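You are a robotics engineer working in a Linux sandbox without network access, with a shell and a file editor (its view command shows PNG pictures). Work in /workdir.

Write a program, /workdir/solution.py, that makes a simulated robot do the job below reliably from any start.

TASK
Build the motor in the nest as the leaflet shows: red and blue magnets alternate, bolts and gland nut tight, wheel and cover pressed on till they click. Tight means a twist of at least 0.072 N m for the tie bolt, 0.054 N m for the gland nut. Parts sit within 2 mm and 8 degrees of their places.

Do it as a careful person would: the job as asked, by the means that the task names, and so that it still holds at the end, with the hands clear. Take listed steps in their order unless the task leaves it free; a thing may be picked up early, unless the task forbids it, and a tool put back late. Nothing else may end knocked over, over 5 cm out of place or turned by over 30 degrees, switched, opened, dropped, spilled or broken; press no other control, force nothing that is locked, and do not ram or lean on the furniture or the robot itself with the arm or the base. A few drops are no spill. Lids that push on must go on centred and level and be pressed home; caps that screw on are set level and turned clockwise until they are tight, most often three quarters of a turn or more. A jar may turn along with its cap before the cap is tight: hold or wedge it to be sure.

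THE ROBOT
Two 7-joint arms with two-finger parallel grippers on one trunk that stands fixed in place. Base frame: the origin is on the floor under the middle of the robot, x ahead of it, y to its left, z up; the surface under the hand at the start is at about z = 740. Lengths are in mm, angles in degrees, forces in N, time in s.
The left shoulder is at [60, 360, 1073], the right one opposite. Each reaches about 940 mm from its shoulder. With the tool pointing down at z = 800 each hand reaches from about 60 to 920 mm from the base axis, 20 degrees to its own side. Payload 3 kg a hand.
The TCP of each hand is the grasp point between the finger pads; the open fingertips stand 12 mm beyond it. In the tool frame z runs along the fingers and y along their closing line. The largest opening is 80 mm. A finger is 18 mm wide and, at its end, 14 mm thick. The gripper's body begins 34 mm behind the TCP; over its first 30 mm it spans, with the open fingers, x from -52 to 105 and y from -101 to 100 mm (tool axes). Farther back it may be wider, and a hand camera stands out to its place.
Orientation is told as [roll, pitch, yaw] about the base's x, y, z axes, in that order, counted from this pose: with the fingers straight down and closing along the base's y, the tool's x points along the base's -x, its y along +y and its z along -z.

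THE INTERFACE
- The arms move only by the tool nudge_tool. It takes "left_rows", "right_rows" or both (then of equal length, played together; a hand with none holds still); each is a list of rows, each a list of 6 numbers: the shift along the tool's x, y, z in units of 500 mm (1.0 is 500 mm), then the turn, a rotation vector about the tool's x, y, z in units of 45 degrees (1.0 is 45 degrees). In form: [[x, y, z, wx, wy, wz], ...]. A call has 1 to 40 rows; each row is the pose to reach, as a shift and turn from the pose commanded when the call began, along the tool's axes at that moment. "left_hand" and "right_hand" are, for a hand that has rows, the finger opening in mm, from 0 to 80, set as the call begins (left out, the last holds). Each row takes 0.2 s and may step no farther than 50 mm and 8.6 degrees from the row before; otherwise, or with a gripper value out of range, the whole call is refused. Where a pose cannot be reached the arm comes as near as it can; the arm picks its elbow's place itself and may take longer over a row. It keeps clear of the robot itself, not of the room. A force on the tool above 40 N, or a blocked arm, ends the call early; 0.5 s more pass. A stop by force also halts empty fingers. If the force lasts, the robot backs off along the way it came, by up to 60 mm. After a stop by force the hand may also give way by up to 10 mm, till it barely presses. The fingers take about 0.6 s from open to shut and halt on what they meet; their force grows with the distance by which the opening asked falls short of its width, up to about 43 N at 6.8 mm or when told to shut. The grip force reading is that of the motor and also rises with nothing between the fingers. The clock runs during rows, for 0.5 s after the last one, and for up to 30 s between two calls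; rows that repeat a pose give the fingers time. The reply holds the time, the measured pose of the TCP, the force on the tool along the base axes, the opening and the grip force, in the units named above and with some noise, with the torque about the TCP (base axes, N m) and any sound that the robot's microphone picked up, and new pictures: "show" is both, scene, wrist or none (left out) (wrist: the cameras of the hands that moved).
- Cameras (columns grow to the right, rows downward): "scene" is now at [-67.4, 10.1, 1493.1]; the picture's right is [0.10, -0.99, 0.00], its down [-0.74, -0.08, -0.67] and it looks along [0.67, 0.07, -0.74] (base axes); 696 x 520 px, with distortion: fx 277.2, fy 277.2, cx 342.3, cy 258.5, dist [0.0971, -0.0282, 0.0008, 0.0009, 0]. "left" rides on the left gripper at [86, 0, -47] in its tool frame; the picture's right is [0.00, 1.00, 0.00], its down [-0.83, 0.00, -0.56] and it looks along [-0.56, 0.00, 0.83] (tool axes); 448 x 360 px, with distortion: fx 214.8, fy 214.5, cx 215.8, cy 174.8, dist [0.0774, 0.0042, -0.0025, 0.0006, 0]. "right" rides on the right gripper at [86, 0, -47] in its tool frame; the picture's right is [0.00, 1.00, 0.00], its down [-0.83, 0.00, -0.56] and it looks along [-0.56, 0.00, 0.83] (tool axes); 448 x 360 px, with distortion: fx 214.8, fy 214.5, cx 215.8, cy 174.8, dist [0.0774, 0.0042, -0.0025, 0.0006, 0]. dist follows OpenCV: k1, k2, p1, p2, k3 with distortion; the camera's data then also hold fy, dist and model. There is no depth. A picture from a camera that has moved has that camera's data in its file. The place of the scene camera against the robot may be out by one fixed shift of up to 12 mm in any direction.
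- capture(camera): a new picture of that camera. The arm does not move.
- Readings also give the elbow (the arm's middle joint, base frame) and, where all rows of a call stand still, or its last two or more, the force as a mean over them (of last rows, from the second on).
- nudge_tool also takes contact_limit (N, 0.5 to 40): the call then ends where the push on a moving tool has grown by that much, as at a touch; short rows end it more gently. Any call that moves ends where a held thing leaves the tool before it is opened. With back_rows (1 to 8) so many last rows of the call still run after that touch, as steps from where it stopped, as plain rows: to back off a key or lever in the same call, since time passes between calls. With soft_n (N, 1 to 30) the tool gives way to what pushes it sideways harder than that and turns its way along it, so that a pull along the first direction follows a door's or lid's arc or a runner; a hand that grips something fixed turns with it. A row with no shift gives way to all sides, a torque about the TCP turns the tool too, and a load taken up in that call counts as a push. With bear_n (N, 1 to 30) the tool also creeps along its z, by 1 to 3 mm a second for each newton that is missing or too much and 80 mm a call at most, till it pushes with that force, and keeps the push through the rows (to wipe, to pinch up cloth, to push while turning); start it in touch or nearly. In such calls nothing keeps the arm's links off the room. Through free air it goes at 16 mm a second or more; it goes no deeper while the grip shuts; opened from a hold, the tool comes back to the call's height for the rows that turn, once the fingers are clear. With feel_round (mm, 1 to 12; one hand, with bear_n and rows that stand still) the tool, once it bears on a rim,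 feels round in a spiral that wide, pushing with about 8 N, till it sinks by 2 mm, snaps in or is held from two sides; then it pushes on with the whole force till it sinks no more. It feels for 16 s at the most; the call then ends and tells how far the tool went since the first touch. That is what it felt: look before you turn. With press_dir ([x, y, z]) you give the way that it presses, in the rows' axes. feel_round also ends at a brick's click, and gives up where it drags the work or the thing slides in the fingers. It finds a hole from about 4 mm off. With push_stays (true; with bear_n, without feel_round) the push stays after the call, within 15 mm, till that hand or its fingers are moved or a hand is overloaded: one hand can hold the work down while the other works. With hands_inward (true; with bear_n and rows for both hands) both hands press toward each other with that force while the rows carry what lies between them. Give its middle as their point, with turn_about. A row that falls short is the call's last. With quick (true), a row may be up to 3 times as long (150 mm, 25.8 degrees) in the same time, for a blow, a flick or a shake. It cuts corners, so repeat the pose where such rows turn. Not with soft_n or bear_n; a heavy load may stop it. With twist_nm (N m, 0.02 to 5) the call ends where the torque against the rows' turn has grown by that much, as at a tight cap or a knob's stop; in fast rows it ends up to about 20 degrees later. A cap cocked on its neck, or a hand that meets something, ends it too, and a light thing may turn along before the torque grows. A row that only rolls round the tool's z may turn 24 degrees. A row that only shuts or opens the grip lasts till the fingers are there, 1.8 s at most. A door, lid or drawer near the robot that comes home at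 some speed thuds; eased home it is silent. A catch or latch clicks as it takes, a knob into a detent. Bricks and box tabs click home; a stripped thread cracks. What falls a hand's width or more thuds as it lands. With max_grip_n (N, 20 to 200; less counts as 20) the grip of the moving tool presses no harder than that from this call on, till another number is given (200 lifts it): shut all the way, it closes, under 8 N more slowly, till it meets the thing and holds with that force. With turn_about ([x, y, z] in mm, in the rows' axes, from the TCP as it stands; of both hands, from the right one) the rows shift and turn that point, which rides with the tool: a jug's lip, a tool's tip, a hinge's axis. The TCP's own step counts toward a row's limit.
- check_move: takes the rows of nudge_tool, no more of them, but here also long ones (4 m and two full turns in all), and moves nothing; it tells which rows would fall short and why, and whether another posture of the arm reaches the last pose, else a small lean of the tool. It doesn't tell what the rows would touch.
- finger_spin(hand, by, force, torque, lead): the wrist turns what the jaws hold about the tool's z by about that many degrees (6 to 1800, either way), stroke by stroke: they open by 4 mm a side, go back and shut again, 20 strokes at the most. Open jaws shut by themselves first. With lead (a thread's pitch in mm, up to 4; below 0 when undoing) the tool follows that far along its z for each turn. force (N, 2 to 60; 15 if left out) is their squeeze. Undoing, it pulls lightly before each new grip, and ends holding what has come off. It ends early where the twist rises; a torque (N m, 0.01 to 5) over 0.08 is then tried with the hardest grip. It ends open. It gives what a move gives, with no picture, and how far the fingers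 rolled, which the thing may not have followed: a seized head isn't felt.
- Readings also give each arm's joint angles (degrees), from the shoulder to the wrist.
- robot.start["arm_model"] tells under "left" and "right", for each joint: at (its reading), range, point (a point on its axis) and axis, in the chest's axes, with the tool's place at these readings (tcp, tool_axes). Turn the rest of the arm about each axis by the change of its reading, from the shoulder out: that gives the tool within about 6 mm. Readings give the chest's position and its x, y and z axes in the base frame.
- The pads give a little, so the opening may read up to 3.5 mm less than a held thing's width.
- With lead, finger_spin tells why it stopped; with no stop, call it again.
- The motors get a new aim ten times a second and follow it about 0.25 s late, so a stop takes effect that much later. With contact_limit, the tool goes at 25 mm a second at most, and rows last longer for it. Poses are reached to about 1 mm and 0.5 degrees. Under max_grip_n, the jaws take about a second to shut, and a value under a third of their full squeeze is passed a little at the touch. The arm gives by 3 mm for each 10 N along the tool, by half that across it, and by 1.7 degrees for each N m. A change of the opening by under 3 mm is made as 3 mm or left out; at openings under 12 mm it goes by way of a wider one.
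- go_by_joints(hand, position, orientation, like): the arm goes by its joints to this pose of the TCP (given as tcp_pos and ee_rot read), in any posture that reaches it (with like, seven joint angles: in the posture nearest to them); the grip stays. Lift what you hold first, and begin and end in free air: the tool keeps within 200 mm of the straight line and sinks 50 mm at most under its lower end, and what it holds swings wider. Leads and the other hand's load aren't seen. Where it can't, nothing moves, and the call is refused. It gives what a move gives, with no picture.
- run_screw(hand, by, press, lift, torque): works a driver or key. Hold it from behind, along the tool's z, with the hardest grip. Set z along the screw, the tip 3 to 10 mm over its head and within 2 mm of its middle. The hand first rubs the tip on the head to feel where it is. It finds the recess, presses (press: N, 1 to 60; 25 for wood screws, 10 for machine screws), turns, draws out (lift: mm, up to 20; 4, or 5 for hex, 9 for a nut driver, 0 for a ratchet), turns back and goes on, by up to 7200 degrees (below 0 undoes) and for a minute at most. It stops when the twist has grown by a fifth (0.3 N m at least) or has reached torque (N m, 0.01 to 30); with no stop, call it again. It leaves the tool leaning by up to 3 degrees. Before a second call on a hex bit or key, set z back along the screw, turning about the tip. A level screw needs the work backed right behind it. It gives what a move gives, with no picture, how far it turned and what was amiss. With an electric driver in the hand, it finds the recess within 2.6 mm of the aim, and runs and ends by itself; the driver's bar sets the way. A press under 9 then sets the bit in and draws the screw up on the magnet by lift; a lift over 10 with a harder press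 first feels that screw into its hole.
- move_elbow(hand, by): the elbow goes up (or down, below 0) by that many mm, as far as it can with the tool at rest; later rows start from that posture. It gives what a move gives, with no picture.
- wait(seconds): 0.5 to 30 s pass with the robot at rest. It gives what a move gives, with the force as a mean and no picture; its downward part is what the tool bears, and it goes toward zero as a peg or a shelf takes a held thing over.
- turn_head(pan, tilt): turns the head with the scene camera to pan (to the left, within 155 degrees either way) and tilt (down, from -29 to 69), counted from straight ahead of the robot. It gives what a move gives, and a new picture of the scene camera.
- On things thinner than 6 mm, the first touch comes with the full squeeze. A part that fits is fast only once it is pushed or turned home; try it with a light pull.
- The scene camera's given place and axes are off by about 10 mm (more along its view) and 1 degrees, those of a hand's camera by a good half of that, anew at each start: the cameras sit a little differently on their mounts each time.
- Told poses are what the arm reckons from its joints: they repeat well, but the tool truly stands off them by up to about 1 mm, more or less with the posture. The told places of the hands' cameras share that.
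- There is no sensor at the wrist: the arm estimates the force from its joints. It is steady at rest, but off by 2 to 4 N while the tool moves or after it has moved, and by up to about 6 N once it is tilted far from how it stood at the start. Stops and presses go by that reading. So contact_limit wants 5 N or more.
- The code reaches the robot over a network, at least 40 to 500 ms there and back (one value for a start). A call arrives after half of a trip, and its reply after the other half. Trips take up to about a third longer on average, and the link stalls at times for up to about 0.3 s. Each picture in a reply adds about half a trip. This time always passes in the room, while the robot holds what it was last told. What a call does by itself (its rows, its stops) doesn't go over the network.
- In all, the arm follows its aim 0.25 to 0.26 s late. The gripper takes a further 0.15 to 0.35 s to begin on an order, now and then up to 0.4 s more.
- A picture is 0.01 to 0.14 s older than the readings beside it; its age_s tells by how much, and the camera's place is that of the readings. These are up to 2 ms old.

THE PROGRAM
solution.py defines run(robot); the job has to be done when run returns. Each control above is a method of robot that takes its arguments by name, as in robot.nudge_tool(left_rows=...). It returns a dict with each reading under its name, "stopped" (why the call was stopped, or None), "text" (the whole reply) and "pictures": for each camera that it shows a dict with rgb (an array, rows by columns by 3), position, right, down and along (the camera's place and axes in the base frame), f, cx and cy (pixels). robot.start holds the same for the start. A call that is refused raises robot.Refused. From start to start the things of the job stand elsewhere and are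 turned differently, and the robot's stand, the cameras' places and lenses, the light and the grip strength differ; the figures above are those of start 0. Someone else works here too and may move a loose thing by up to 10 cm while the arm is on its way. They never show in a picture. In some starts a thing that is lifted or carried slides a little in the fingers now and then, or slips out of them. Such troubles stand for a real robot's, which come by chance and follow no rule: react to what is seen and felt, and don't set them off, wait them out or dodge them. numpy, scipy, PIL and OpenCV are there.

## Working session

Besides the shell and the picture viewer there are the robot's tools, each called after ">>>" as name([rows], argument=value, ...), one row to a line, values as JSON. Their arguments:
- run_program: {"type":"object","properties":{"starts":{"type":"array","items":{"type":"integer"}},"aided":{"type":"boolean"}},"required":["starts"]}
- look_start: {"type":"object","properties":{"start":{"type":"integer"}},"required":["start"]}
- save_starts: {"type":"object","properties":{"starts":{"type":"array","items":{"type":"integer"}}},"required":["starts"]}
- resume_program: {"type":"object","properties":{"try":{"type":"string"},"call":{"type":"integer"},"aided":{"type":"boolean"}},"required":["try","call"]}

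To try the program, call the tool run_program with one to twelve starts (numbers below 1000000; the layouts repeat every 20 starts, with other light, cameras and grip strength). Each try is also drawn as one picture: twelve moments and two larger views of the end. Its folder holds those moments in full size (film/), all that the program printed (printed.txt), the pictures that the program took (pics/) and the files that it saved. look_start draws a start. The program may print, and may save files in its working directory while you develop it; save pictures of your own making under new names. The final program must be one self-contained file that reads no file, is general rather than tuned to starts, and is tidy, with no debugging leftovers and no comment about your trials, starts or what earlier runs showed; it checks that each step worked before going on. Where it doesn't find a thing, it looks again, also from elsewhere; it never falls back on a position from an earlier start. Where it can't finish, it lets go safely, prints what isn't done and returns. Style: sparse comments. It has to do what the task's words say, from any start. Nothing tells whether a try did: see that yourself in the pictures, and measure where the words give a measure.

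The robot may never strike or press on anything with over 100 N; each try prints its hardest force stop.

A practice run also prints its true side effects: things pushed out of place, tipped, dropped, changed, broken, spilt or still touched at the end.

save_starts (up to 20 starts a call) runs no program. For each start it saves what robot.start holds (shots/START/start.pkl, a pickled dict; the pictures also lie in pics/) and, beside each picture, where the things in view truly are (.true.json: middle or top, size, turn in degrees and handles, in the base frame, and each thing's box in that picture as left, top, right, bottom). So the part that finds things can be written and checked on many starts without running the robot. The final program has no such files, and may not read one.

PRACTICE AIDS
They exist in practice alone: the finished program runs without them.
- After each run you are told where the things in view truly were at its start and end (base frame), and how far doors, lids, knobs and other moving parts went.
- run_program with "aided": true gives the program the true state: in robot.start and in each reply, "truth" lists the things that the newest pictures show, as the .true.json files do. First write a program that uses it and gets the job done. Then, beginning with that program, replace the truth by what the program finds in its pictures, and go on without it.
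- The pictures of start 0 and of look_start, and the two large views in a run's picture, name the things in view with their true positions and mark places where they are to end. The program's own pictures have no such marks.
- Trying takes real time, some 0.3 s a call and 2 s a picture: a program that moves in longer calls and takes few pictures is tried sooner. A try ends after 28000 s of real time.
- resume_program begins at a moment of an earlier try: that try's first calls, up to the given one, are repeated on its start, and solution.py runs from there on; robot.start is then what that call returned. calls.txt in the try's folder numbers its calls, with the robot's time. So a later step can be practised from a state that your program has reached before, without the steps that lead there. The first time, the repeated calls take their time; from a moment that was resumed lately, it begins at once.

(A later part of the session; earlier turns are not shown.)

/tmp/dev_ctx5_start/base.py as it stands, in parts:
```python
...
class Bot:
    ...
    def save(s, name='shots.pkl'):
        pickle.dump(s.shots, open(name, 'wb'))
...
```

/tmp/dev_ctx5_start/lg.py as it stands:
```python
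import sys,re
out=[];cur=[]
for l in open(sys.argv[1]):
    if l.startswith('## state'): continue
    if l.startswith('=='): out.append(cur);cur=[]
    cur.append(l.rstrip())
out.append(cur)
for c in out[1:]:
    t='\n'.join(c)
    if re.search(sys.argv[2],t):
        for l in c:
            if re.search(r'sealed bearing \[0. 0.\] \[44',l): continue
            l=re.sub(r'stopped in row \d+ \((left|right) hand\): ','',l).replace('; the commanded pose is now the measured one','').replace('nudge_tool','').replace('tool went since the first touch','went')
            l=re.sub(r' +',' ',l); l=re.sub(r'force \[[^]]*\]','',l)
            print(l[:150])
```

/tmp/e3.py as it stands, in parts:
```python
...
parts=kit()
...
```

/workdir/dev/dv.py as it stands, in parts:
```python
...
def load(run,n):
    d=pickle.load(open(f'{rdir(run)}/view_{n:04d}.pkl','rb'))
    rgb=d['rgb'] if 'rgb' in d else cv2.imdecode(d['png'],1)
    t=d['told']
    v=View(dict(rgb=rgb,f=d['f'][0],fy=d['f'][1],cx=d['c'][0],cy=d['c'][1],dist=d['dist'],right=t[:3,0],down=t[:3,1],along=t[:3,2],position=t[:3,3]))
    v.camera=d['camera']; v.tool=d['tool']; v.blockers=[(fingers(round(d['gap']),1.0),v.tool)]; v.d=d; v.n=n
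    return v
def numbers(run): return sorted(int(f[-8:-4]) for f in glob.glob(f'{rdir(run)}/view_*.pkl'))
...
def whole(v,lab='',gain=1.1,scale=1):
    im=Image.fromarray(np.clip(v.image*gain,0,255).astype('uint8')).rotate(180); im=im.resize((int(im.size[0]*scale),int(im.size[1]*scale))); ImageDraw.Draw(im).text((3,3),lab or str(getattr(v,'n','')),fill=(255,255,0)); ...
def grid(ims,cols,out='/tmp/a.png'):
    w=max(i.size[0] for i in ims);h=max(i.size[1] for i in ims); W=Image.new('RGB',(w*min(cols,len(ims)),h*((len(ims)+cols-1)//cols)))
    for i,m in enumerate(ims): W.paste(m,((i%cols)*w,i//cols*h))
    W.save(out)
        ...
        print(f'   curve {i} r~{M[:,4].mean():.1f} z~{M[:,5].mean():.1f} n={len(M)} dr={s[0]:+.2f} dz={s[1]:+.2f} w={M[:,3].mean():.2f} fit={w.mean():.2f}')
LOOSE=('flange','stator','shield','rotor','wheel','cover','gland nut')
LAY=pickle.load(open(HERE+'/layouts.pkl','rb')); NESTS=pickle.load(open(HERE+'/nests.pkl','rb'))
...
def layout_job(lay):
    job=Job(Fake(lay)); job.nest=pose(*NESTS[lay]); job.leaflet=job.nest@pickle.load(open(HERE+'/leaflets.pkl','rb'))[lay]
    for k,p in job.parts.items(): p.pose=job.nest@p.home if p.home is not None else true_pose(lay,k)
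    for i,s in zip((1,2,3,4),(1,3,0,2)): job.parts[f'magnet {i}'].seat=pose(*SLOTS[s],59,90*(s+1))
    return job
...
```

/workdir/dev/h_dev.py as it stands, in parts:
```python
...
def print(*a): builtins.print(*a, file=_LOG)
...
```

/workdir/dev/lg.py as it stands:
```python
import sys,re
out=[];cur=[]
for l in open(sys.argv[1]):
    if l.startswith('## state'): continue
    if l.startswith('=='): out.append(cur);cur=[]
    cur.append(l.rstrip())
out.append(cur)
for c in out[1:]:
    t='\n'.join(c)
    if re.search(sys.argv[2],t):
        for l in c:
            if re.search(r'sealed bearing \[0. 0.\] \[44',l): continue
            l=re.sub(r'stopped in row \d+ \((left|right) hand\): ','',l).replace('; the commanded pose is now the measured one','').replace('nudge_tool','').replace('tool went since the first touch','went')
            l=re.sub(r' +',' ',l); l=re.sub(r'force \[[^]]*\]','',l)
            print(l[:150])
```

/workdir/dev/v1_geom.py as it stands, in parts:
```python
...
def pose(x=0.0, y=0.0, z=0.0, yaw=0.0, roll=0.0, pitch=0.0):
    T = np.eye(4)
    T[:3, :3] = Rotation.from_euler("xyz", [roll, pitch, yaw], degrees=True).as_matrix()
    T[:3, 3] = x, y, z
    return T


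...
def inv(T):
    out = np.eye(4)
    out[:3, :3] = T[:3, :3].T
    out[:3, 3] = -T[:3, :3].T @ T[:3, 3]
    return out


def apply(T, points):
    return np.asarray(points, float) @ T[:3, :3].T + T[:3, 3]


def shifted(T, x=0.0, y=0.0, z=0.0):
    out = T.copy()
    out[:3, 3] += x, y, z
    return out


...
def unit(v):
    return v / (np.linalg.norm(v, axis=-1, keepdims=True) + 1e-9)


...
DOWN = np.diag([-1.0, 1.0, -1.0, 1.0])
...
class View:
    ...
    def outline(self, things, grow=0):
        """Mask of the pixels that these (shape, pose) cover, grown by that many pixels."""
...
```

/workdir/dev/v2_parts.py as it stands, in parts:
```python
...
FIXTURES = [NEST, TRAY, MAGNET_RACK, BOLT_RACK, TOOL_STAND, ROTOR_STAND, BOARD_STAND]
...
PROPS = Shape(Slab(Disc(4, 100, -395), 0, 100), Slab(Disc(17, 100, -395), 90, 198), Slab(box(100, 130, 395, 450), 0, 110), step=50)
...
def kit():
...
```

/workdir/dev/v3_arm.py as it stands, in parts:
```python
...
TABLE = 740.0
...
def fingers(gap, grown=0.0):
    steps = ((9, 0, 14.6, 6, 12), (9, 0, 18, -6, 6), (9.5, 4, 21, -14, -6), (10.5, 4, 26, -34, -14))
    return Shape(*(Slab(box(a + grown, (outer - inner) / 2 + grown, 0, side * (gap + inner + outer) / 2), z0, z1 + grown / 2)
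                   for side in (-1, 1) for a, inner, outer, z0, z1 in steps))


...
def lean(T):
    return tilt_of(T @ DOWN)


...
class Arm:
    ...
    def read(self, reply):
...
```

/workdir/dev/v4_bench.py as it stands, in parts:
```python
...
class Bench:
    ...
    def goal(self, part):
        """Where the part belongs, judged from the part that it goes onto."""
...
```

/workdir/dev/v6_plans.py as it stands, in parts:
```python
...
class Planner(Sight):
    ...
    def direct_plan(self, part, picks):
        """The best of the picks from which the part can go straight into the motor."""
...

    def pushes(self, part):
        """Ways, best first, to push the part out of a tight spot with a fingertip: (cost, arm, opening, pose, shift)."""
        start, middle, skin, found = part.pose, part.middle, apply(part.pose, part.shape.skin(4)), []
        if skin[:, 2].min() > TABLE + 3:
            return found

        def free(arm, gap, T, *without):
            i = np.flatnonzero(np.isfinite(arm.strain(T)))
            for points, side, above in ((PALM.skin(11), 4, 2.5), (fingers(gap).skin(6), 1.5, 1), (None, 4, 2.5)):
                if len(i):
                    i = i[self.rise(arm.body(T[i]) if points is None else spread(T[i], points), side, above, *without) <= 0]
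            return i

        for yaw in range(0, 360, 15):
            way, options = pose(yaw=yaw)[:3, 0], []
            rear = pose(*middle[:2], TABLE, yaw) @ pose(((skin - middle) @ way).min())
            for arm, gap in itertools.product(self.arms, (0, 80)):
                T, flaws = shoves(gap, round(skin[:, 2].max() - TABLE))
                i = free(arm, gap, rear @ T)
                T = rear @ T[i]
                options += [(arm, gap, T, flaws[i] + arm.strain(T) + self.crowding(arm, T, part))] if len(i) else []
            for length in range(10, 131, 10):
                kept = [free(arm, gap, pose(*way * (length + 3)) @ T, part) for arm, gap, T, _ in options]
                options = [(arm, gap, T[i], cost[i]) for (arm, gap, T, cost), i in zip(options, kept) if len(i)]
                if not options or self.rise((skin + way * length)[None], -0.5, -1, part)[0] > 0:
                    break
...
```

```bash
cd /workdir/dev; cat > /tmp/d1.py <<'E'
exec(open('/workdir/dev/dv.py').read())
S=1.0; W,H=1100,700
im=Image.new('RGB',(W,H),(255,255,255)); d=ImageDraw.Draw(im)
def px(p): return (550-p[1]*S, 350-p[0]*S)
for sh in FIXTURES+[PROPS]:
    for s in sh.slabs: d.polygon([px(p) for p in s.outline.p],outline=(0,0,0))
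col=dict(zip(LOOSE,['red','blue','green','gray','brown','black','orange']))
for lay in range(20):
    job=layout_job(lay)
    L=inv(job.nest)@job.leaflet; d.line([px(apply(L,(0,y,0))) for y in (-210,210)],fill=(200,200,255))
    for k in LOOSE:
        p=job.parts[k]; T=inv(job.nest)@p.pose
        if k=='rotor': continue
        d.polygon([px(q) for q in apply(T,np.c_[p.shape.slabs[0].outline.p,0*p.shape.slabs[0].outline.p[:,0]])],outline=col[k]); d.text(px(T[:2,3]),str(lay),fill=col[k],anchor='mm')
    print(lay,np.round(NESTS[lay],1))
im.save('/tmp/a.png')
E
python3 /tmp/d1.py; cat ../runs/031*/printed.txt | cut -c1-200
```

```text
0 [620. 150. 740.]
1 [670. 100. 740.]
2 [720. -50. 740.]
3 [620.   0. 740.]
4 [720. -50. 740.]
5 [670.   0. 740.]
6 [570.  50. 740.]
7 [570.   0. 740.]
8 [670.  50. 740.]
9 [620. 100. 740.]
10 [670. 100. 740.]
11 [670. 150. 740.]
12 [620. 100. 740.]
13 [620. 100. 740.]
14 [620.   0. 740.]
15 [620.   0. 740.]
16 [570. -50. 740.]
17 [620. 150. 740.]
18 [570. 100. 740.]
19 [620.   0. 740.]
wheel 0 0 0 4 touch -4.8 -9.6 hand [-23.8  -0.4  -9.8] F [ 5.3 -1.5  4.8] moved [-19.  90.   0.]
wheel 0 0 0 10 touch 1.0 0.8 hand [19.4 -0.7  0.1] F [ 1.4 -1.6 -0.3] moved [1. 0. 0.]
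wheel 0 0 0 20 touch 0.9 0.8 hand [-26.4   1.1  -2.6] F [-0.1 -1.2 -1.2] moved [0. 0. 0.]
wheel 0 25 0 8 touch 0.7 0.5 hand [25.9  0.  -5.3] F [ 1.3 -1.2  5.1] moved [2. 1. 0.]
wheel 80 0 25 8 touch 0.8 -0.1 hand [-23.4  -0.3   0. ] F [6.2 1.5 8.2] moved [-23.  -1.   0.]
wheel 0 0 25 8 touch 0.4 0.1 hand [24.5 -0.   0. ] F [-4.4  0.6  7.1] moved [18.  2.  0.]
nut 0 0 0 4 touch 1.0 0.7 hand [-25.1   0.5   0.5] F [2.7 0.  3.9] moved [-19.   0.   0.]
nut 0 0 0 10 touch 0.9 0.7 hand [ 9.2 -0.5  0.6] F [-0.5 -0.9 -0.4] moved [6. 0. 0.]
nut 0 0 0 20 touch 0.7 0.7 hand [-15.9   1.3   1.1] F [ 0.3 -1.   1. ] moved [-17.   1.   0.]
nut 0 25 0 8 touch 0.6 0.5 hand [25.1  0.6  0.5] F [-1.2 -0.6  8.6] moved [21.  1.  0.]
nut 80 0 25 8 touch 0.6 0.1 hand [-23.2  -1.3   0.4] F [ 4.4 -1.7  7.5] moved [-23.   0.   0.]
nut 0 0 25 8 touch 0.4 0.3 hand [18.3  0.4  1.9] F [-0.1 -0.2  0.7] moved [18. -2.  0.]
```

View /tmp/a.png

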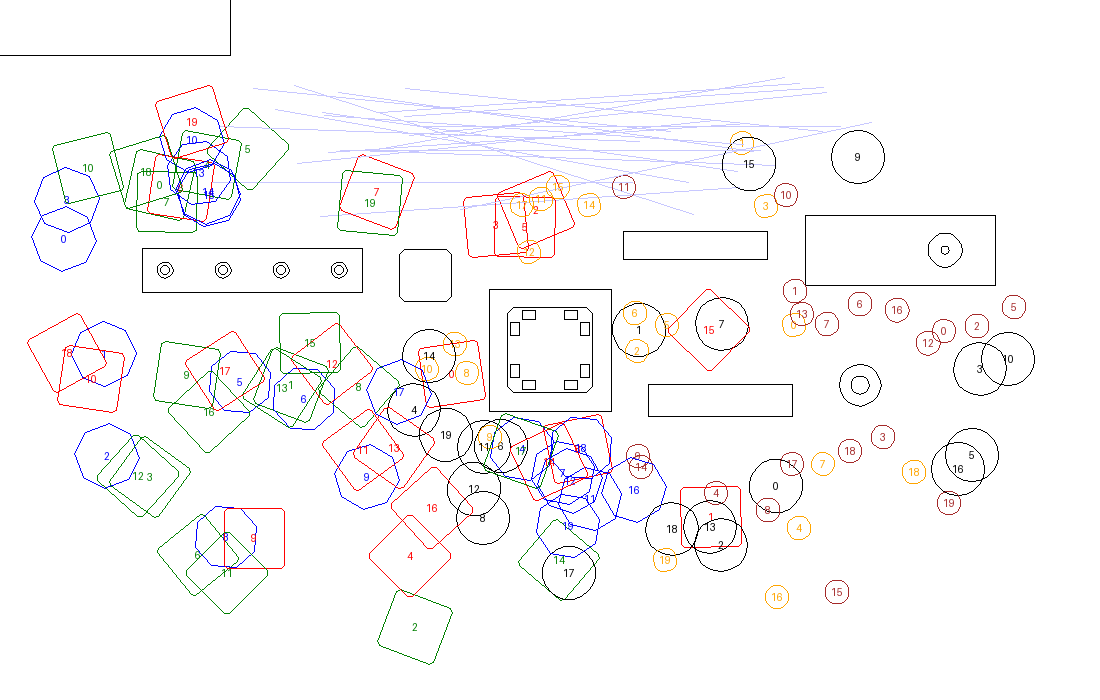

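```bash
cd /workdir/dev; cat > /tmp/p3.py <<'E'
exec(open('/workdir/dev/dv.py').read())
import sys
@functools.lru_cache(None)
def shoves(gap, height):
    skin, found = fingers(gap).skin(1.5), []
    for pitch, roll in itertools.product(range(-40, 41, 10), range(-30, 31, 10)):
        R = pose(roll=roll) @ pose(pitch=pitch) @ DOWN
        R[2, 3] = height - 3.5 - apply(R, skin)[:, 2].min()
        for finger in (skin[skin[:, 1] > 0], skin[skin[:, 1] < 0]) if gap else (skin,):
            low = apply(R, finger); low = low[low[:, 2] < height]
            if len(low)<4 or low[:,2].min()>height-3: continue
            for x,y,_ in (*R[:3,:3].T,*-R[:3,:2].T):
                if np.hypot(x,y)<0.3: continue
                Y=pose(yaw=-np.degrees(np.arctan2(y, x))); q=apply(Y,low)
                front=q[q[:,0]>q[:,0].max()-1.2]
                w=np.ptp(front[:,1])
                if w>6:
                    for s in {0, -(w/2-3), (w/2-3)}:
                        found.append((shifted(Y@R, -q[:, 0].max() - 2.5, s-front[:, 1].mean()), 0.15 * lean(R) + 0.8 * max(0, 13 - w)+0.5*abs(s)))
    return tuple(np.array(column) for column in zip(*found))
RIM={'wheel':9,'gland nut':14,'cover':21,'flange':10,'shield':12}
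src=open('/workdir/dev/v6_plans.py').read(); src=src[src.index('    def pushes'):].replace('round(skin[:, 2].max() - TABLE)','RIM[part.name]')
import textwrap; exec(textwrap.dedent(src)); Planner.pushes=pushes
order=list(kit())
for lay,name in ((1,'wheel'),(1,'gland nut'),(2,'flange'),(3,'gland nut'),(6,'wheel'),(7,'wheel'),(9,'cover'),(10,'wheel'),(13,'wheel'),(16,'wheel'))[int(sys.argv[1])::2]:
    job=layout_job(lay)
    for k in order[:order.index(name)]:
        if k!='driver': job.parts[k].pose=job.goal(job.parts[k])
    p=job.parts[name]
    for turn in range(3):
        t=time.time(); picks=job.picks(p,True); cost=picks[0].cost if picks else np.inf
        if cost<36: break
        P=job.pushes(p)
        if not P: print(lay,name,'NO PUSH'); break
        c,arm,gap,T,s=P[0]
        print(lay,name,(inv(job.nest)@p.pose)[:2,3].round(),'pick',round(min(cost,999)),'n',len(P),'push',round(c),arm.side,gap,'lean',round(lean(T)),'way in tool',(T[:3,:3].T@unit(s)).round(2),s.round(),f'{time.time()-t:.0f}s',flush=True)
        p.pose=shifted(p.pose,*s)
    picks=job.picks(p,True); pl=job.direct_plan(p,picks); print('      ->',lay,picks and round(picks[0].cost),pl and round(pl.cost),flush=True)
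E
export OMP_NUM_THREADS=1; (timeout 550 python3 /tmp/p3.py 0 > /tmp/o0 2>&1 & timeout 550 python3 /tmp/p3.py 1 > /tmp/o1 2>&1; wait); cat /tmp/o0 /tmp/o1
```

```text
1 wheel NO PUSH
      -> 1 49 None
2 flange [140.  14.] pick 999 n 9 push 72 right 80 lean 30 way in tool [-0.  1. -0.] [ 10. -17.   0.] 2s
2 flange [150.  -3.] pick 45 n 8 push 80 right 80 lean 28 way in tool [-0.6  -0.64  0.47] [19. -5.  0.] 1s
2 flange NO PUSH
      -> 2 56 None
6 wheel [  46. -310.] pick 999 n 3 push 79 right 80 lean 30 way in tool [-0.  1. -0.] [ -0. -20.   0.] 7s
6 wheel [  46. -330.] pick 999 n 2 push 85 right 80 lean 31 way in tool [-0.09  0.98 -0.15] [ 0. 30.  0.] 6s
6 wheel [  46. -300.] pick 999 n 4 push 78 right 80 lean 20 way in tool [-0.  1. -0.] [ -0. -30.   0.] 7s
      -> 6 [] None
9 cover NO PUSH
      -> 9 [] None
      -> 13 36 None
1 gland nut NO PUSH
      -> 1 46 None
3 gland nut NO PUSH
      -> 3 [] None
7 wheel [  26. -277.] pick 37 n 46 push 19 right 80 lean 10 way in tool [-0. -1.  0.] [-45. -78.   0.] 15s
      -> 7 4 5
10 wheel NO PUSH
      -> 10 [] None
16 wheel [  40. -347.] pick 999 n 6 push 78 right 80 lean 36 way in tool [-0.41 -0.7   0.58] [ 10. -17.   0.] 8s
16 wheel NO PUSH
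      -> 16 [] None
```

```bash
cd /workdir; ls runs/029_start262 | grep -v view_ | grep -v state_ | head -20; ls runs | tail -30; grep -rl "def drags" --include=*.py . /tmp 2>/dev/null | head; cat dev/ed.py
```

```text
calls.txt
film
film.png
log.txt
pics
printed.txt
solution.py
027_start226
027_start230
027_start231
027_start36
028_start240
028_start241
028_start242
028_start243
028_start244
028_start245
028_start246
028_start247
028_start248
028_start249
028_start251
028_start36
029_start260
029_start261
029_start262
029_start263
029_start264
029_start265
029_start266
029_start267
029_start268
029_start269
029_start271
029_start36
030_start18
031_start18
./runs/029_start268/solution.py
./runs/028_start244/solution.py
./runs/029_start36/solution.py
./runs/029_start269/solution.py
./runs/026_start226/solution.py
./runs/028_start36/solution.py
./runs/029_start266/solution.py
./runs/028_start248/solution.py
./runs/026_start36/solution.py
./runs/026_start221/solution.py
def sub(f,a,b,n=1):
    s=open(f).read(); assert s.count(a)>=1,(f,a); open(f,'w').write(s.replace(a,b) if n==0 else s.replace(a,b,n))
def cut(f,a,b,new):
    s=open(f).read(); i=s.index(a); j=s.index(b,i+1) if b else len(s); open(f,'w').write(s[:i]+new+s[j:])
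```

```bash
cd /workdir; f=runs/029_start36/solution.py; awk '/def touches/,/^def hand_gap/' $f | head -40; awk '/    def drags/,/^class /' $f | head -60; awk '/    def drag\(/,/def hand_over/' $f; grep -l DRAG runs/029*/log.txt; grep -h -B6 -A3 DRAG runs/029*/log.txt | cut -c1-220 | head -90
```

```text
def touches(gap):
    """Leans of the hand, each with the lowest edge of a fingertip at the origin."""
    found = []
    for pitch, roll, side in itertools.product(range(-40, 41, 10), range(-30, 31, 10), (-1, 1)):
        R = pose(roll=roll) @ pose(pitch=pitch) @ DOWN
        tip = apply(R, [(x, side * (gap / 2 + y), 12) for x in (-9, 9) for y in (0, 14)])
        if side * roll <= 0:
            found.append(shifted(R, *-tip[tip[:, 2] < tip[:, 2].min() + 0.1].mean(0)))
    return np.array([pose(yaw=yaw) @ T for T in found for yaw in range(0, 360, 15)])


def hand_gap(A, gap_a, poses, gap_b):
    def drags(self, part):
        """Ways, best first, to draw the part out of a tight spot with a fingertip on its top: (arm, opening, pose, shift)."""
        start, middle, skin = part.pose, part.middle, apply(part.pose, part.shape.skin(4))
        radius = -hull(skin).outside(middle)
        spots = np.array([middle, *(middle + Disc(0.55 * radius).p[::3] @ np.eye(2, 3))])
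        spots[:, 2] = [skin[np.linalg.norm((skin - spot)[:, :2], axis=1) < 4, 2].max(initial=middle[2]) for spot in spots]
        height, found = spots[:, 2].max() - skin[:, 2].min(), []

        def free(arm, gap, T, i):
            i = i[np.isfinite(arm.strain(T[i]))]
            i = i[self.rise(spread(T[i], PALM.skin(11)), 4, 2.5, part) <= 0] if len(i) else i
            i = i[self.rise(spread(T[i], fingers(gap).skin(6)), 2, 1, part) <= 0] if len(i) else i
            return i[self.rise(arm.body(T[i]), 4, 2.5, part) <= 0] if len(i) else i

        options = []
        for arm, gap, spot in itertools.product(self.arms, (0, 80), spots):
            T = pose(*spot) @ touches(gap)
            T = T[free(arm, gap, T, np.arange(len(T)))]
            cost = 0.15 * lean(T) + arm.strain(T) + self.crowding(arm, T, part)
            options += [(arm, gap, spot - middle, T[np.argsort(cost)[:40]], np.sort(cost)[:40])] * bool(len(T))
        for way in Disc(1).p @ np.eye(2, 3):
            alive = [np.arange(len(T)) for _, _, _, T, _ in options]
            for length in range(10, 131, 10):
                alive = [free(arm, gap, pose(*way * length) @ T, i) for (arm, gap, _, T, _), i in zip(options, alive)]
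                if not any(map(len, alive)) or self.rise((skin + way * length)[None], 0, -1, part)[0] > 0:
                    break
                if length % 30 == 0 or length == 20:
                    part.pose = shifted(start, *way * length)
                    after = min([plan.cost for plan in self.picks(part)[:1]] + [70 - 0.1 * length - np.sqrt(sum(map(len, alive)))])
                    part.pose = start
                    found += [(after + cost[i[0]] + length / 25 + 3 * max(0, off @ way + 0.6 * height - radius),
                               arm, gap, T[i[0]], way * length) for (arm, gap, off, T, cost), i in zip(options, alive) if len(i)]
        return sorted(found, key=lambda drag: drag[0])


# ---------------------------------------------------------------- taking things

class Hands(Planner):
    def drag(self, part, arm, gap, T, shift):
        """Draws the part over the mat with a fingertip on its top."""
        before = part.middle
        if self.study(arm, part, T) is None:
            return
        T = shifted(T, *(part.middle - before)[:2])
        self.travel(arm, shifted(T, z=10), rest=1)
        arm.grip(gap, rest=4)
        arm.move(shifted(T, z=-3), contact_limit=6, rest=2)
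        T = shifted(T, z=max(arm.tool[2, 3] - T[2, 3], -1) - 2.5)
        arm.move(T, rest=1)
        arm.move(shifted(T, *shift), step=4, rest=2)
        arm.move(shifted(arm.target, z=12), step=4)
        part.pose = shifted(part.pose, *shift)
        view = self.look(arm, self.viewpoint(arm, self.face(part), heading(T), 150, 22, part), 80)
        part.lost = not self.confirm(part, [view], 14, 0.42)

    def hand_over(self, arm):
runs/029_start261/log.txt
runs/029_start262/log.txt
runs/029_start263/log.txt
runs/029_start265/log.txt
runs/029_start266/log.txt
   lowered to 0.6 (-0.5,0.1,118.0 y0.1 t0.3) force [ 0.   0.2 -0.1]
   inspect v319 True 0.74 [-0.33  0.11  0.18 -0.15  0.52 -0.14] | rival 0.74 (-1.1,-0.3,114.7 y0.1 t0.8) TRUE[0, 0, 118] z114..122 y-90 t0 | base (-0.2,0.0,97.5 y89.7 t0.2)
## state 319 t=1410 ok
== click_on wheel t=1410
   confirm v320 True 0.77 [ 0.07  0.07 -0.09  0.14 -0.07  0.  ] (58.7,-244.4,-0.1 y-0.1 t0.2) TRUE[59, -245, 5] z0..10 y53 t0
   confirm v328 False 0.07 [ 0.18 -0.05 -0.    0.    0.    0.  ] (18.3,-221.1,-0.1 y-0.1 t0.2) 
   DRAGGED right 80 lean 44 [-48.54  35.27   0.  ] (10.2,-209.1,-0.1 y-0.1 t0.2) True
   recognise v335 970 0.73 (57.4,-245.8,10.1 y179.9 t179.9) TRUE[58, -246, 5] z0..10 y53 t0
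   FOUND wheel (57.4,-245.8,10.1 y179.9 t179.9) TRUE[58, -246, 5] z0..10 y53 t0
   confirm v340 True 0.76 [ 0.15  0.17 -0.11  0.11 -0.06 -0.  ] (57.6,-245.6,10.0 y179.9 t179.9) TRUE[58, -246, 5] z0..10 y53 t0
   [344 ] row 2 (right): touch
   confirm v348 False 0.09 [0.17 0.38 0.01 0.01 0.01 0.  ] (-16.2,-248.2,10.0 y179.9 t179.9) 
   DRAGGED right 80 lean 41 [-60.   0.   0.] (-2.4,-245.6,10.0 y179.9 t179.9) True
   recognise v357 1007 0.73 (57.2,-245.1,10.0 y180.0 t180.0) TRUE[57, -245, 5] z0..10 y52 t0
   FOUND wheel (57.2,-245.1,10.0 y180.0 t180.0) TRUE[57, -245, 5] z0..10 y52 t0
   confirm v362 True 0.71 [ 0.01  0.23 -0.12  0.12  0.05  0.01] (57.2,-244.8,9.9 y180.0 t179.9) TRUE[57, -245, 5] z0..10 y52 t0
   [366 ] row 2 (right): touch
   confirm v370 False 0.12 [ 0.06 -0.42 -0.01 -0.    0.    0.  ] (-12.7,-234.2,9.9 y180.0 t179.9) 
   DRAGGED right 80 lean 41 [-60.   0.   0.] (-2.8,-244.8,9.9 y180.0 t179.9) True
   recognise v378 1019 0.76 (58.1,-242.1,10.0 y-180.0 t180.0) TRUE[58, -242, 5] z0..10 y43 t0
   FOUND wheel (58.1,-242.1,10.0 y-180.0 t180.0) TRUE[58, -242, 5] z0..10 y43 t0
   confirm v383 True 0.75 [ 0.38  0.15 -0.13  0.06 -0.01  0.  ] (58.5,-242.0,9.9 y-180.0 t179.9) TRUE[58, -242, 5] z0..10 y43 t0
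   [387 ] row 2 (right): touch
   confirm v391 False 0.1 [-0.41  0.25  0.01 -0.01  0.01  0.  ] (16.5,-220.4,9.9 y-180.0 t179.9) TRUE[56, -242, 5] z0..10 y47 t0
   DRAGGED right 80 lean 41 [-48.54  35.27   0.  ] (10.0,-206.7,9.9 y-180.0 t179.9) True
   recognise v399 951 0.76 (55.8,-242.3,10.1 y179.9 t180.0) TRUE[56, -242, 5] z0..10 y47 t0
   FOUND wheel (55.8,-242.3,10.1 y179.9 t180.0) TRUE[56, -242, 5] z0..10 y47 t0
   confirm v403 True 0.78 [ 0.24  0.08 -0.14  0.16 -0.01 -0.  ] (56.0,-242.2,9.9 y179.9 t179.8) TRUE[56, -242, 5] z0..10 y47 t0
   [407 ] row 3 (right): touch
   confirm v411 False 0.12 [ 0.1   0.13 -0.   -0.   -0.   -0.  ] (-12.8,-234.0,9.9 y179.9 t179.8) 
   DRAGGED right 80 lean 41 [-60.   0.   0.] (-4.0,-242.2,9.9 y179.9 t179.8) True
Traceback (most recent call last):
  File "solution.py", line 2033, in run
    try: main(setup(robot))
--
   found cover (-195.2,-170.2,0.2 y-0.1 t0.1) [array([-195., -170.,   16.])]
   found gland nut (-1.5,-86.7,-0.0 y-0.1 t0.2) [array([ -1., -86.,   8.])]
## state 60 t=239 ok
== fit flange t=239
   confirm v63 True 0.8 [-0.11 -0.04 -0.12  0.12 -0.15 -0.  ] (139.4,13.8,-0.0 y22.9 t0.1) TRUE[140, 15, 7] z0..13 y23 t0
   confirm v70 True 0.82 [ 0.01  0.22 -0.02 -0.14 -0.39  0.32] (139.4,-6.0,-0.0 y23.2 t0.3) TRUE[140, -5, 7] z0..13 y23 t0
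   DRAGGED right 80 lean 41 [ -0. -20.   0.] (139.4,-6.0,-0.0 y23.2 t0.3) False
   confirm v71 True 0.8 [ 0.05  0.21 -0.08  0.08  0.15 -0.05] (139.4,-5.8,-0.1 y23.2 t0.2) TRUE[140, -5, 7] z0..13 y23 t0
   confirm v72 True 0.84 [ 0.58 -0.38  0.13 -0.1   0.22 -0.06] (139.0,-6.2,-0.0 y23.1 t0.1) TRUE[140, -5, 7] z0..13 y23 t0
   confirm v72 True 0.81 [-0.11 -0.25  0.67 -0.09  0.2  -0.02] (139.3,-6.1,0.5 y23.2 t0.1) TRUE[140, -5, 7] z0..13 y23 t0
--
   inspect v324 True 0.72 [0.09 0.1  1.29 0.37 0.21 0.04] | rival 0.72 (0.7,0.2,111.4 y43.8 t0.6) TRUE[1, 0, 126] z110..143 y104 t0 | base (0.7,0.2,97.5 y-1.1 t0.2)
## state 324 t=1202 ok
== screw_on gland nut t=1202
   confirm v325 True 0.86 [ 0.05  0.21  0.03 -0.02  0.02  0.  ] (143.7,-215.6,0.0 y-0.0 t0.1) TRUE[144, -216, 8] z0..16 y130 t0
   [328 ] row 2 (right): touch
   confirm v332 False 0.07 [-0.75 -0.02 -0.02 -0.   -0.01 -0.  ] (135.0,-160.6,-0.0 y-0.0 t0.2) 
   DRAGGED right 80 lean 0 [ 0. 60.  0.] (143.8,-155.6,0.0 y-0.0 t0.1) True
   recognise v339 652 0.76 (146.3,-208.5,-0.1 y-0.0 t0.0) TRUE[147, -209, 8] z0..16 y124 t0
   FOUND gland nut (146.3,-208.5,-0.1 y-0.0 t0.0) TRUE[147, -209, 8] z0..16 y124 t0
   confirm v342 True 0.82 [ 0.21  0.35 -0.09 -0.04  0.15 -0.  ] (146.5,-208.1,-0.1 y-0.0 t0.2) TRUE[147, -209, 8] z0..16 y124 t0
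   [345 ] row 3 (right): touch
   confirm v349 False 0.05 [-0.82 -0.52 -0.02  0.01 -0.02 -0.  ] (133.8,-162.6,-0.2 y-0.0 t0.1) TRUE[149, -189, 8] z0..16 y124 t0
   DRAGGED right 80 lean 0 [ 0. 60.  0.] (146.6,-148.1,-0.1 y-0.0 t0.2) True
   recognise v355 647 0.76 (149.1,-189.1,-0.0 y-0.1 t0.2) TRUE[149, -189, 8] z0..16 y124 t0
   FOUND gland nut (149.1,-189.1,-0.0 y-0.1 t0.2) TRUE[149, -189, 8] z0..16 y124 t0
   confirm v358 True 0.79 [ 0.1  -0.12 -0.1   0.04  0.02  0.  ] (149.2,-189.2,-0.1 y-0.1 t0.3) TRUE[149, -189, 8] z0..16 y124 t0
--
   gripped right (0.0,0.1,55.5 y90.0 t180.0) lean 0 cost 4 gap 3.3 j [  7.  62.  22.  65. -23.  57. -60.]
   in hand v240 0.66 0 [ 0.01  0.08  0.45  0.09 -0.18  0.  ] load (23.2,23.2,118.9 y-44.5 t0.3) TRUE[24, 23, 155] z119..190 y-134 t0
   lowered to -0.3 (23.2,23.0,66.4 y-45.0 t0.3) force [0.7 1.1 0.1]
   inspect v245 False 0.49 [ 0.01 -0.03  0.12  0.17 -0.17 -0.  ] | rival 0.58 (14.8,29.1,48.1 y-44.9 t9.7) TRUE[25, 23, 82] z47..117 y-135 t0 | base (-0.1,-0.2,97.5 y90.1 t0.1)
the bolt 1 does not sit in its place
   confirm v248 True 0.36 [ 0.59 -0.07 -0.01  0.   -0.02 -0.05] (19.4,25.0,48.1 y-45.0 t9.7) TRUE[25, 23, 82] z47..117 y-135 t0
   DRAGGED left 0 lean 0 [-18.54  57.06   0.  ] (19.4,25.0,48.1 y-45.0 t9.7) False
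no hand can get at the bolt 1
no hand can get at the bolt 1
no hand can get at the bolt 1
--
   [325 ] the right tool went since the first touch: [-0.1, -0.8, -4.3] | row 4 (right): it sank and bears again, or is held from two sides
   inspect v328 True 0.58 [ 0.06 -0.84  0.3  -1.07 -1.15  0.59] | rival 0.61 (-0.1,-1.1,115.3 y-0.3 t2.3) TRUE[0, -2, 118] z114..122 y-89 t0 | base (0.0,-0.3,97.5 y0.3 t0.2)
## state 328 t=1543 ok
== click_on wheel t=1543
   confirm v329 True 0.65 [-0.27  0.16 -0.05  0.03  0.03  0.  ] (45.4,-308.2,-0.0 y-0.1 t0.1) TRUE[46, -310, 5] z0..10 y-139 t0
   confirm v336 False 0.13 [-0.34  0.27  0.01 -0.    0.    0.  ] (-13.5,-285.6,0.0 y-0.1 t0.1) 
   DRAGGED right 80 lean 30 [-48.54  35.27   0.  ] (-3.1,-272.9,-0.0 y-0.1 t0.1) True
   recognise v344 777 0.63 (44.6,-308.1,2.2 y0.0 t4.4) TRUE[46, -309, 5] z0..10 y-138 t0
   FOUND wheel (44.6,-308.1,2.2 y0.0 t4.4) TRUE[46, -309, 5] z0..10 y-138 t0
   confirm v347 True 0.62 [-0.38  0.55 -0.14  0.13 -0.06 -0.26] (45.3,-307.6,2.1 y-0.2 t4.5) TRUE[46, -309, 5] z0..10 y-138 t0
   confirm v355 False 0.07 [0.33 0.1  0.02 0.   0.01 0.01] (-41.2,-252.5,2.1 y-0.2 t4.5) 
   DRAGGED right 80 lean 31 [-72.81  52.9    0.  ] (-27.5,-254.6,2.1 y-0.2 t4.5) True
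   recognise v361 784 0.52 (45.8,-308.5,0.0 y-0.0 t0.0) TRUE[46, -309, 5] z0..10 y-138 t0
   FOUND wheel (45.8,-308.5,0.0 y-0.0 t0.0) TRUE[46, -309, 5] z0..10 y-138 t0
   confirm v365 True 0.7 [-0.33 -0.32 -0.08  0.11 -0.03  0.  ] (45.4,-307.8,-0.0 y-0.0 t0.1) TRUE[46, -309, 5] z0..10 y-138 t0
   confirm v372 False 0.1 [ 0.5   0.   -0.01 -0.01 -0.   -0.  ] (-6.6,-285.5,-0.0 y-0.0 t0.1) 
```

```bash
cd /workdir/dev; python3 lg.py ../runs/029_start262/log.txt 'tighten bolt 1|put_back' | cut -c1-200 | head -30; cat > /tmp/v1.py <<'E'
exec(open('/workdir/dev/dv.py').read())
run='029_start262'
vs=[load(run,n) for n in numbers(run)]
vs=[v for v in vs if v.d['part']=='driver']
print([v.n for v in vs])
grid([whole(v,scale=1.3) for v in (vs[0],vs[-1])],2)
E
python3 /tmp/v1.py
```

```text
== tighten bolt 1 t=1015
 confirm v291 True 0.86 [ 0.6 0.49 -0.19 0.3 -0.28 0.6 ] (99.1,-305.9,4.8 y-2.4 t0.4)
 confirm v292 True 0.8 [ 0.17 -0.09 0.02 -0.24 -0.44 2.76] (103.1,-307.2,4.9 y0.4 t0.7)
 confirm v292 True 0.82 [ 0.3 -0.73 0.19 -0.09 -0.16 3.75] (99.7,-306.5,5.0 y1.4 t0.5)
 gripped right (-0.2,0.0,199.1 y0.0 t180.0) lean 1 cost 3 gap 42.1 j [ 1. 46. -2. 68. 2. 66. -2.]
 in hand v296 0.5 0 [-0.11 -0.15 -0.31 0.06 -1.96 -0.02] load (29.1,26.8,122.8 y30.1 t2.1)
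 [297 run_screw] heard: click | turned: 0.0 | stopped: the twist has grown
== put_back driver t=1389
 in hand v316 0.74 0 [-0.16 0.03 0.05 -0.04 0.17 -0.02] load (99.5,-304.2,80.0 y0.1 t0.3)
 lowered to 0.7 (101.2,-307.9,5.7 y0.1 t1.0) 
 confirm v320 True 0.79 [ 1.33 -0.78 0.1 -0.47 -0.33 -1.64] (101.9,-306.8,5.1 y1.4 t0.6)
[296, 298, 300, 302, 304, 306, 308, 310, 312, 314, 316]
```

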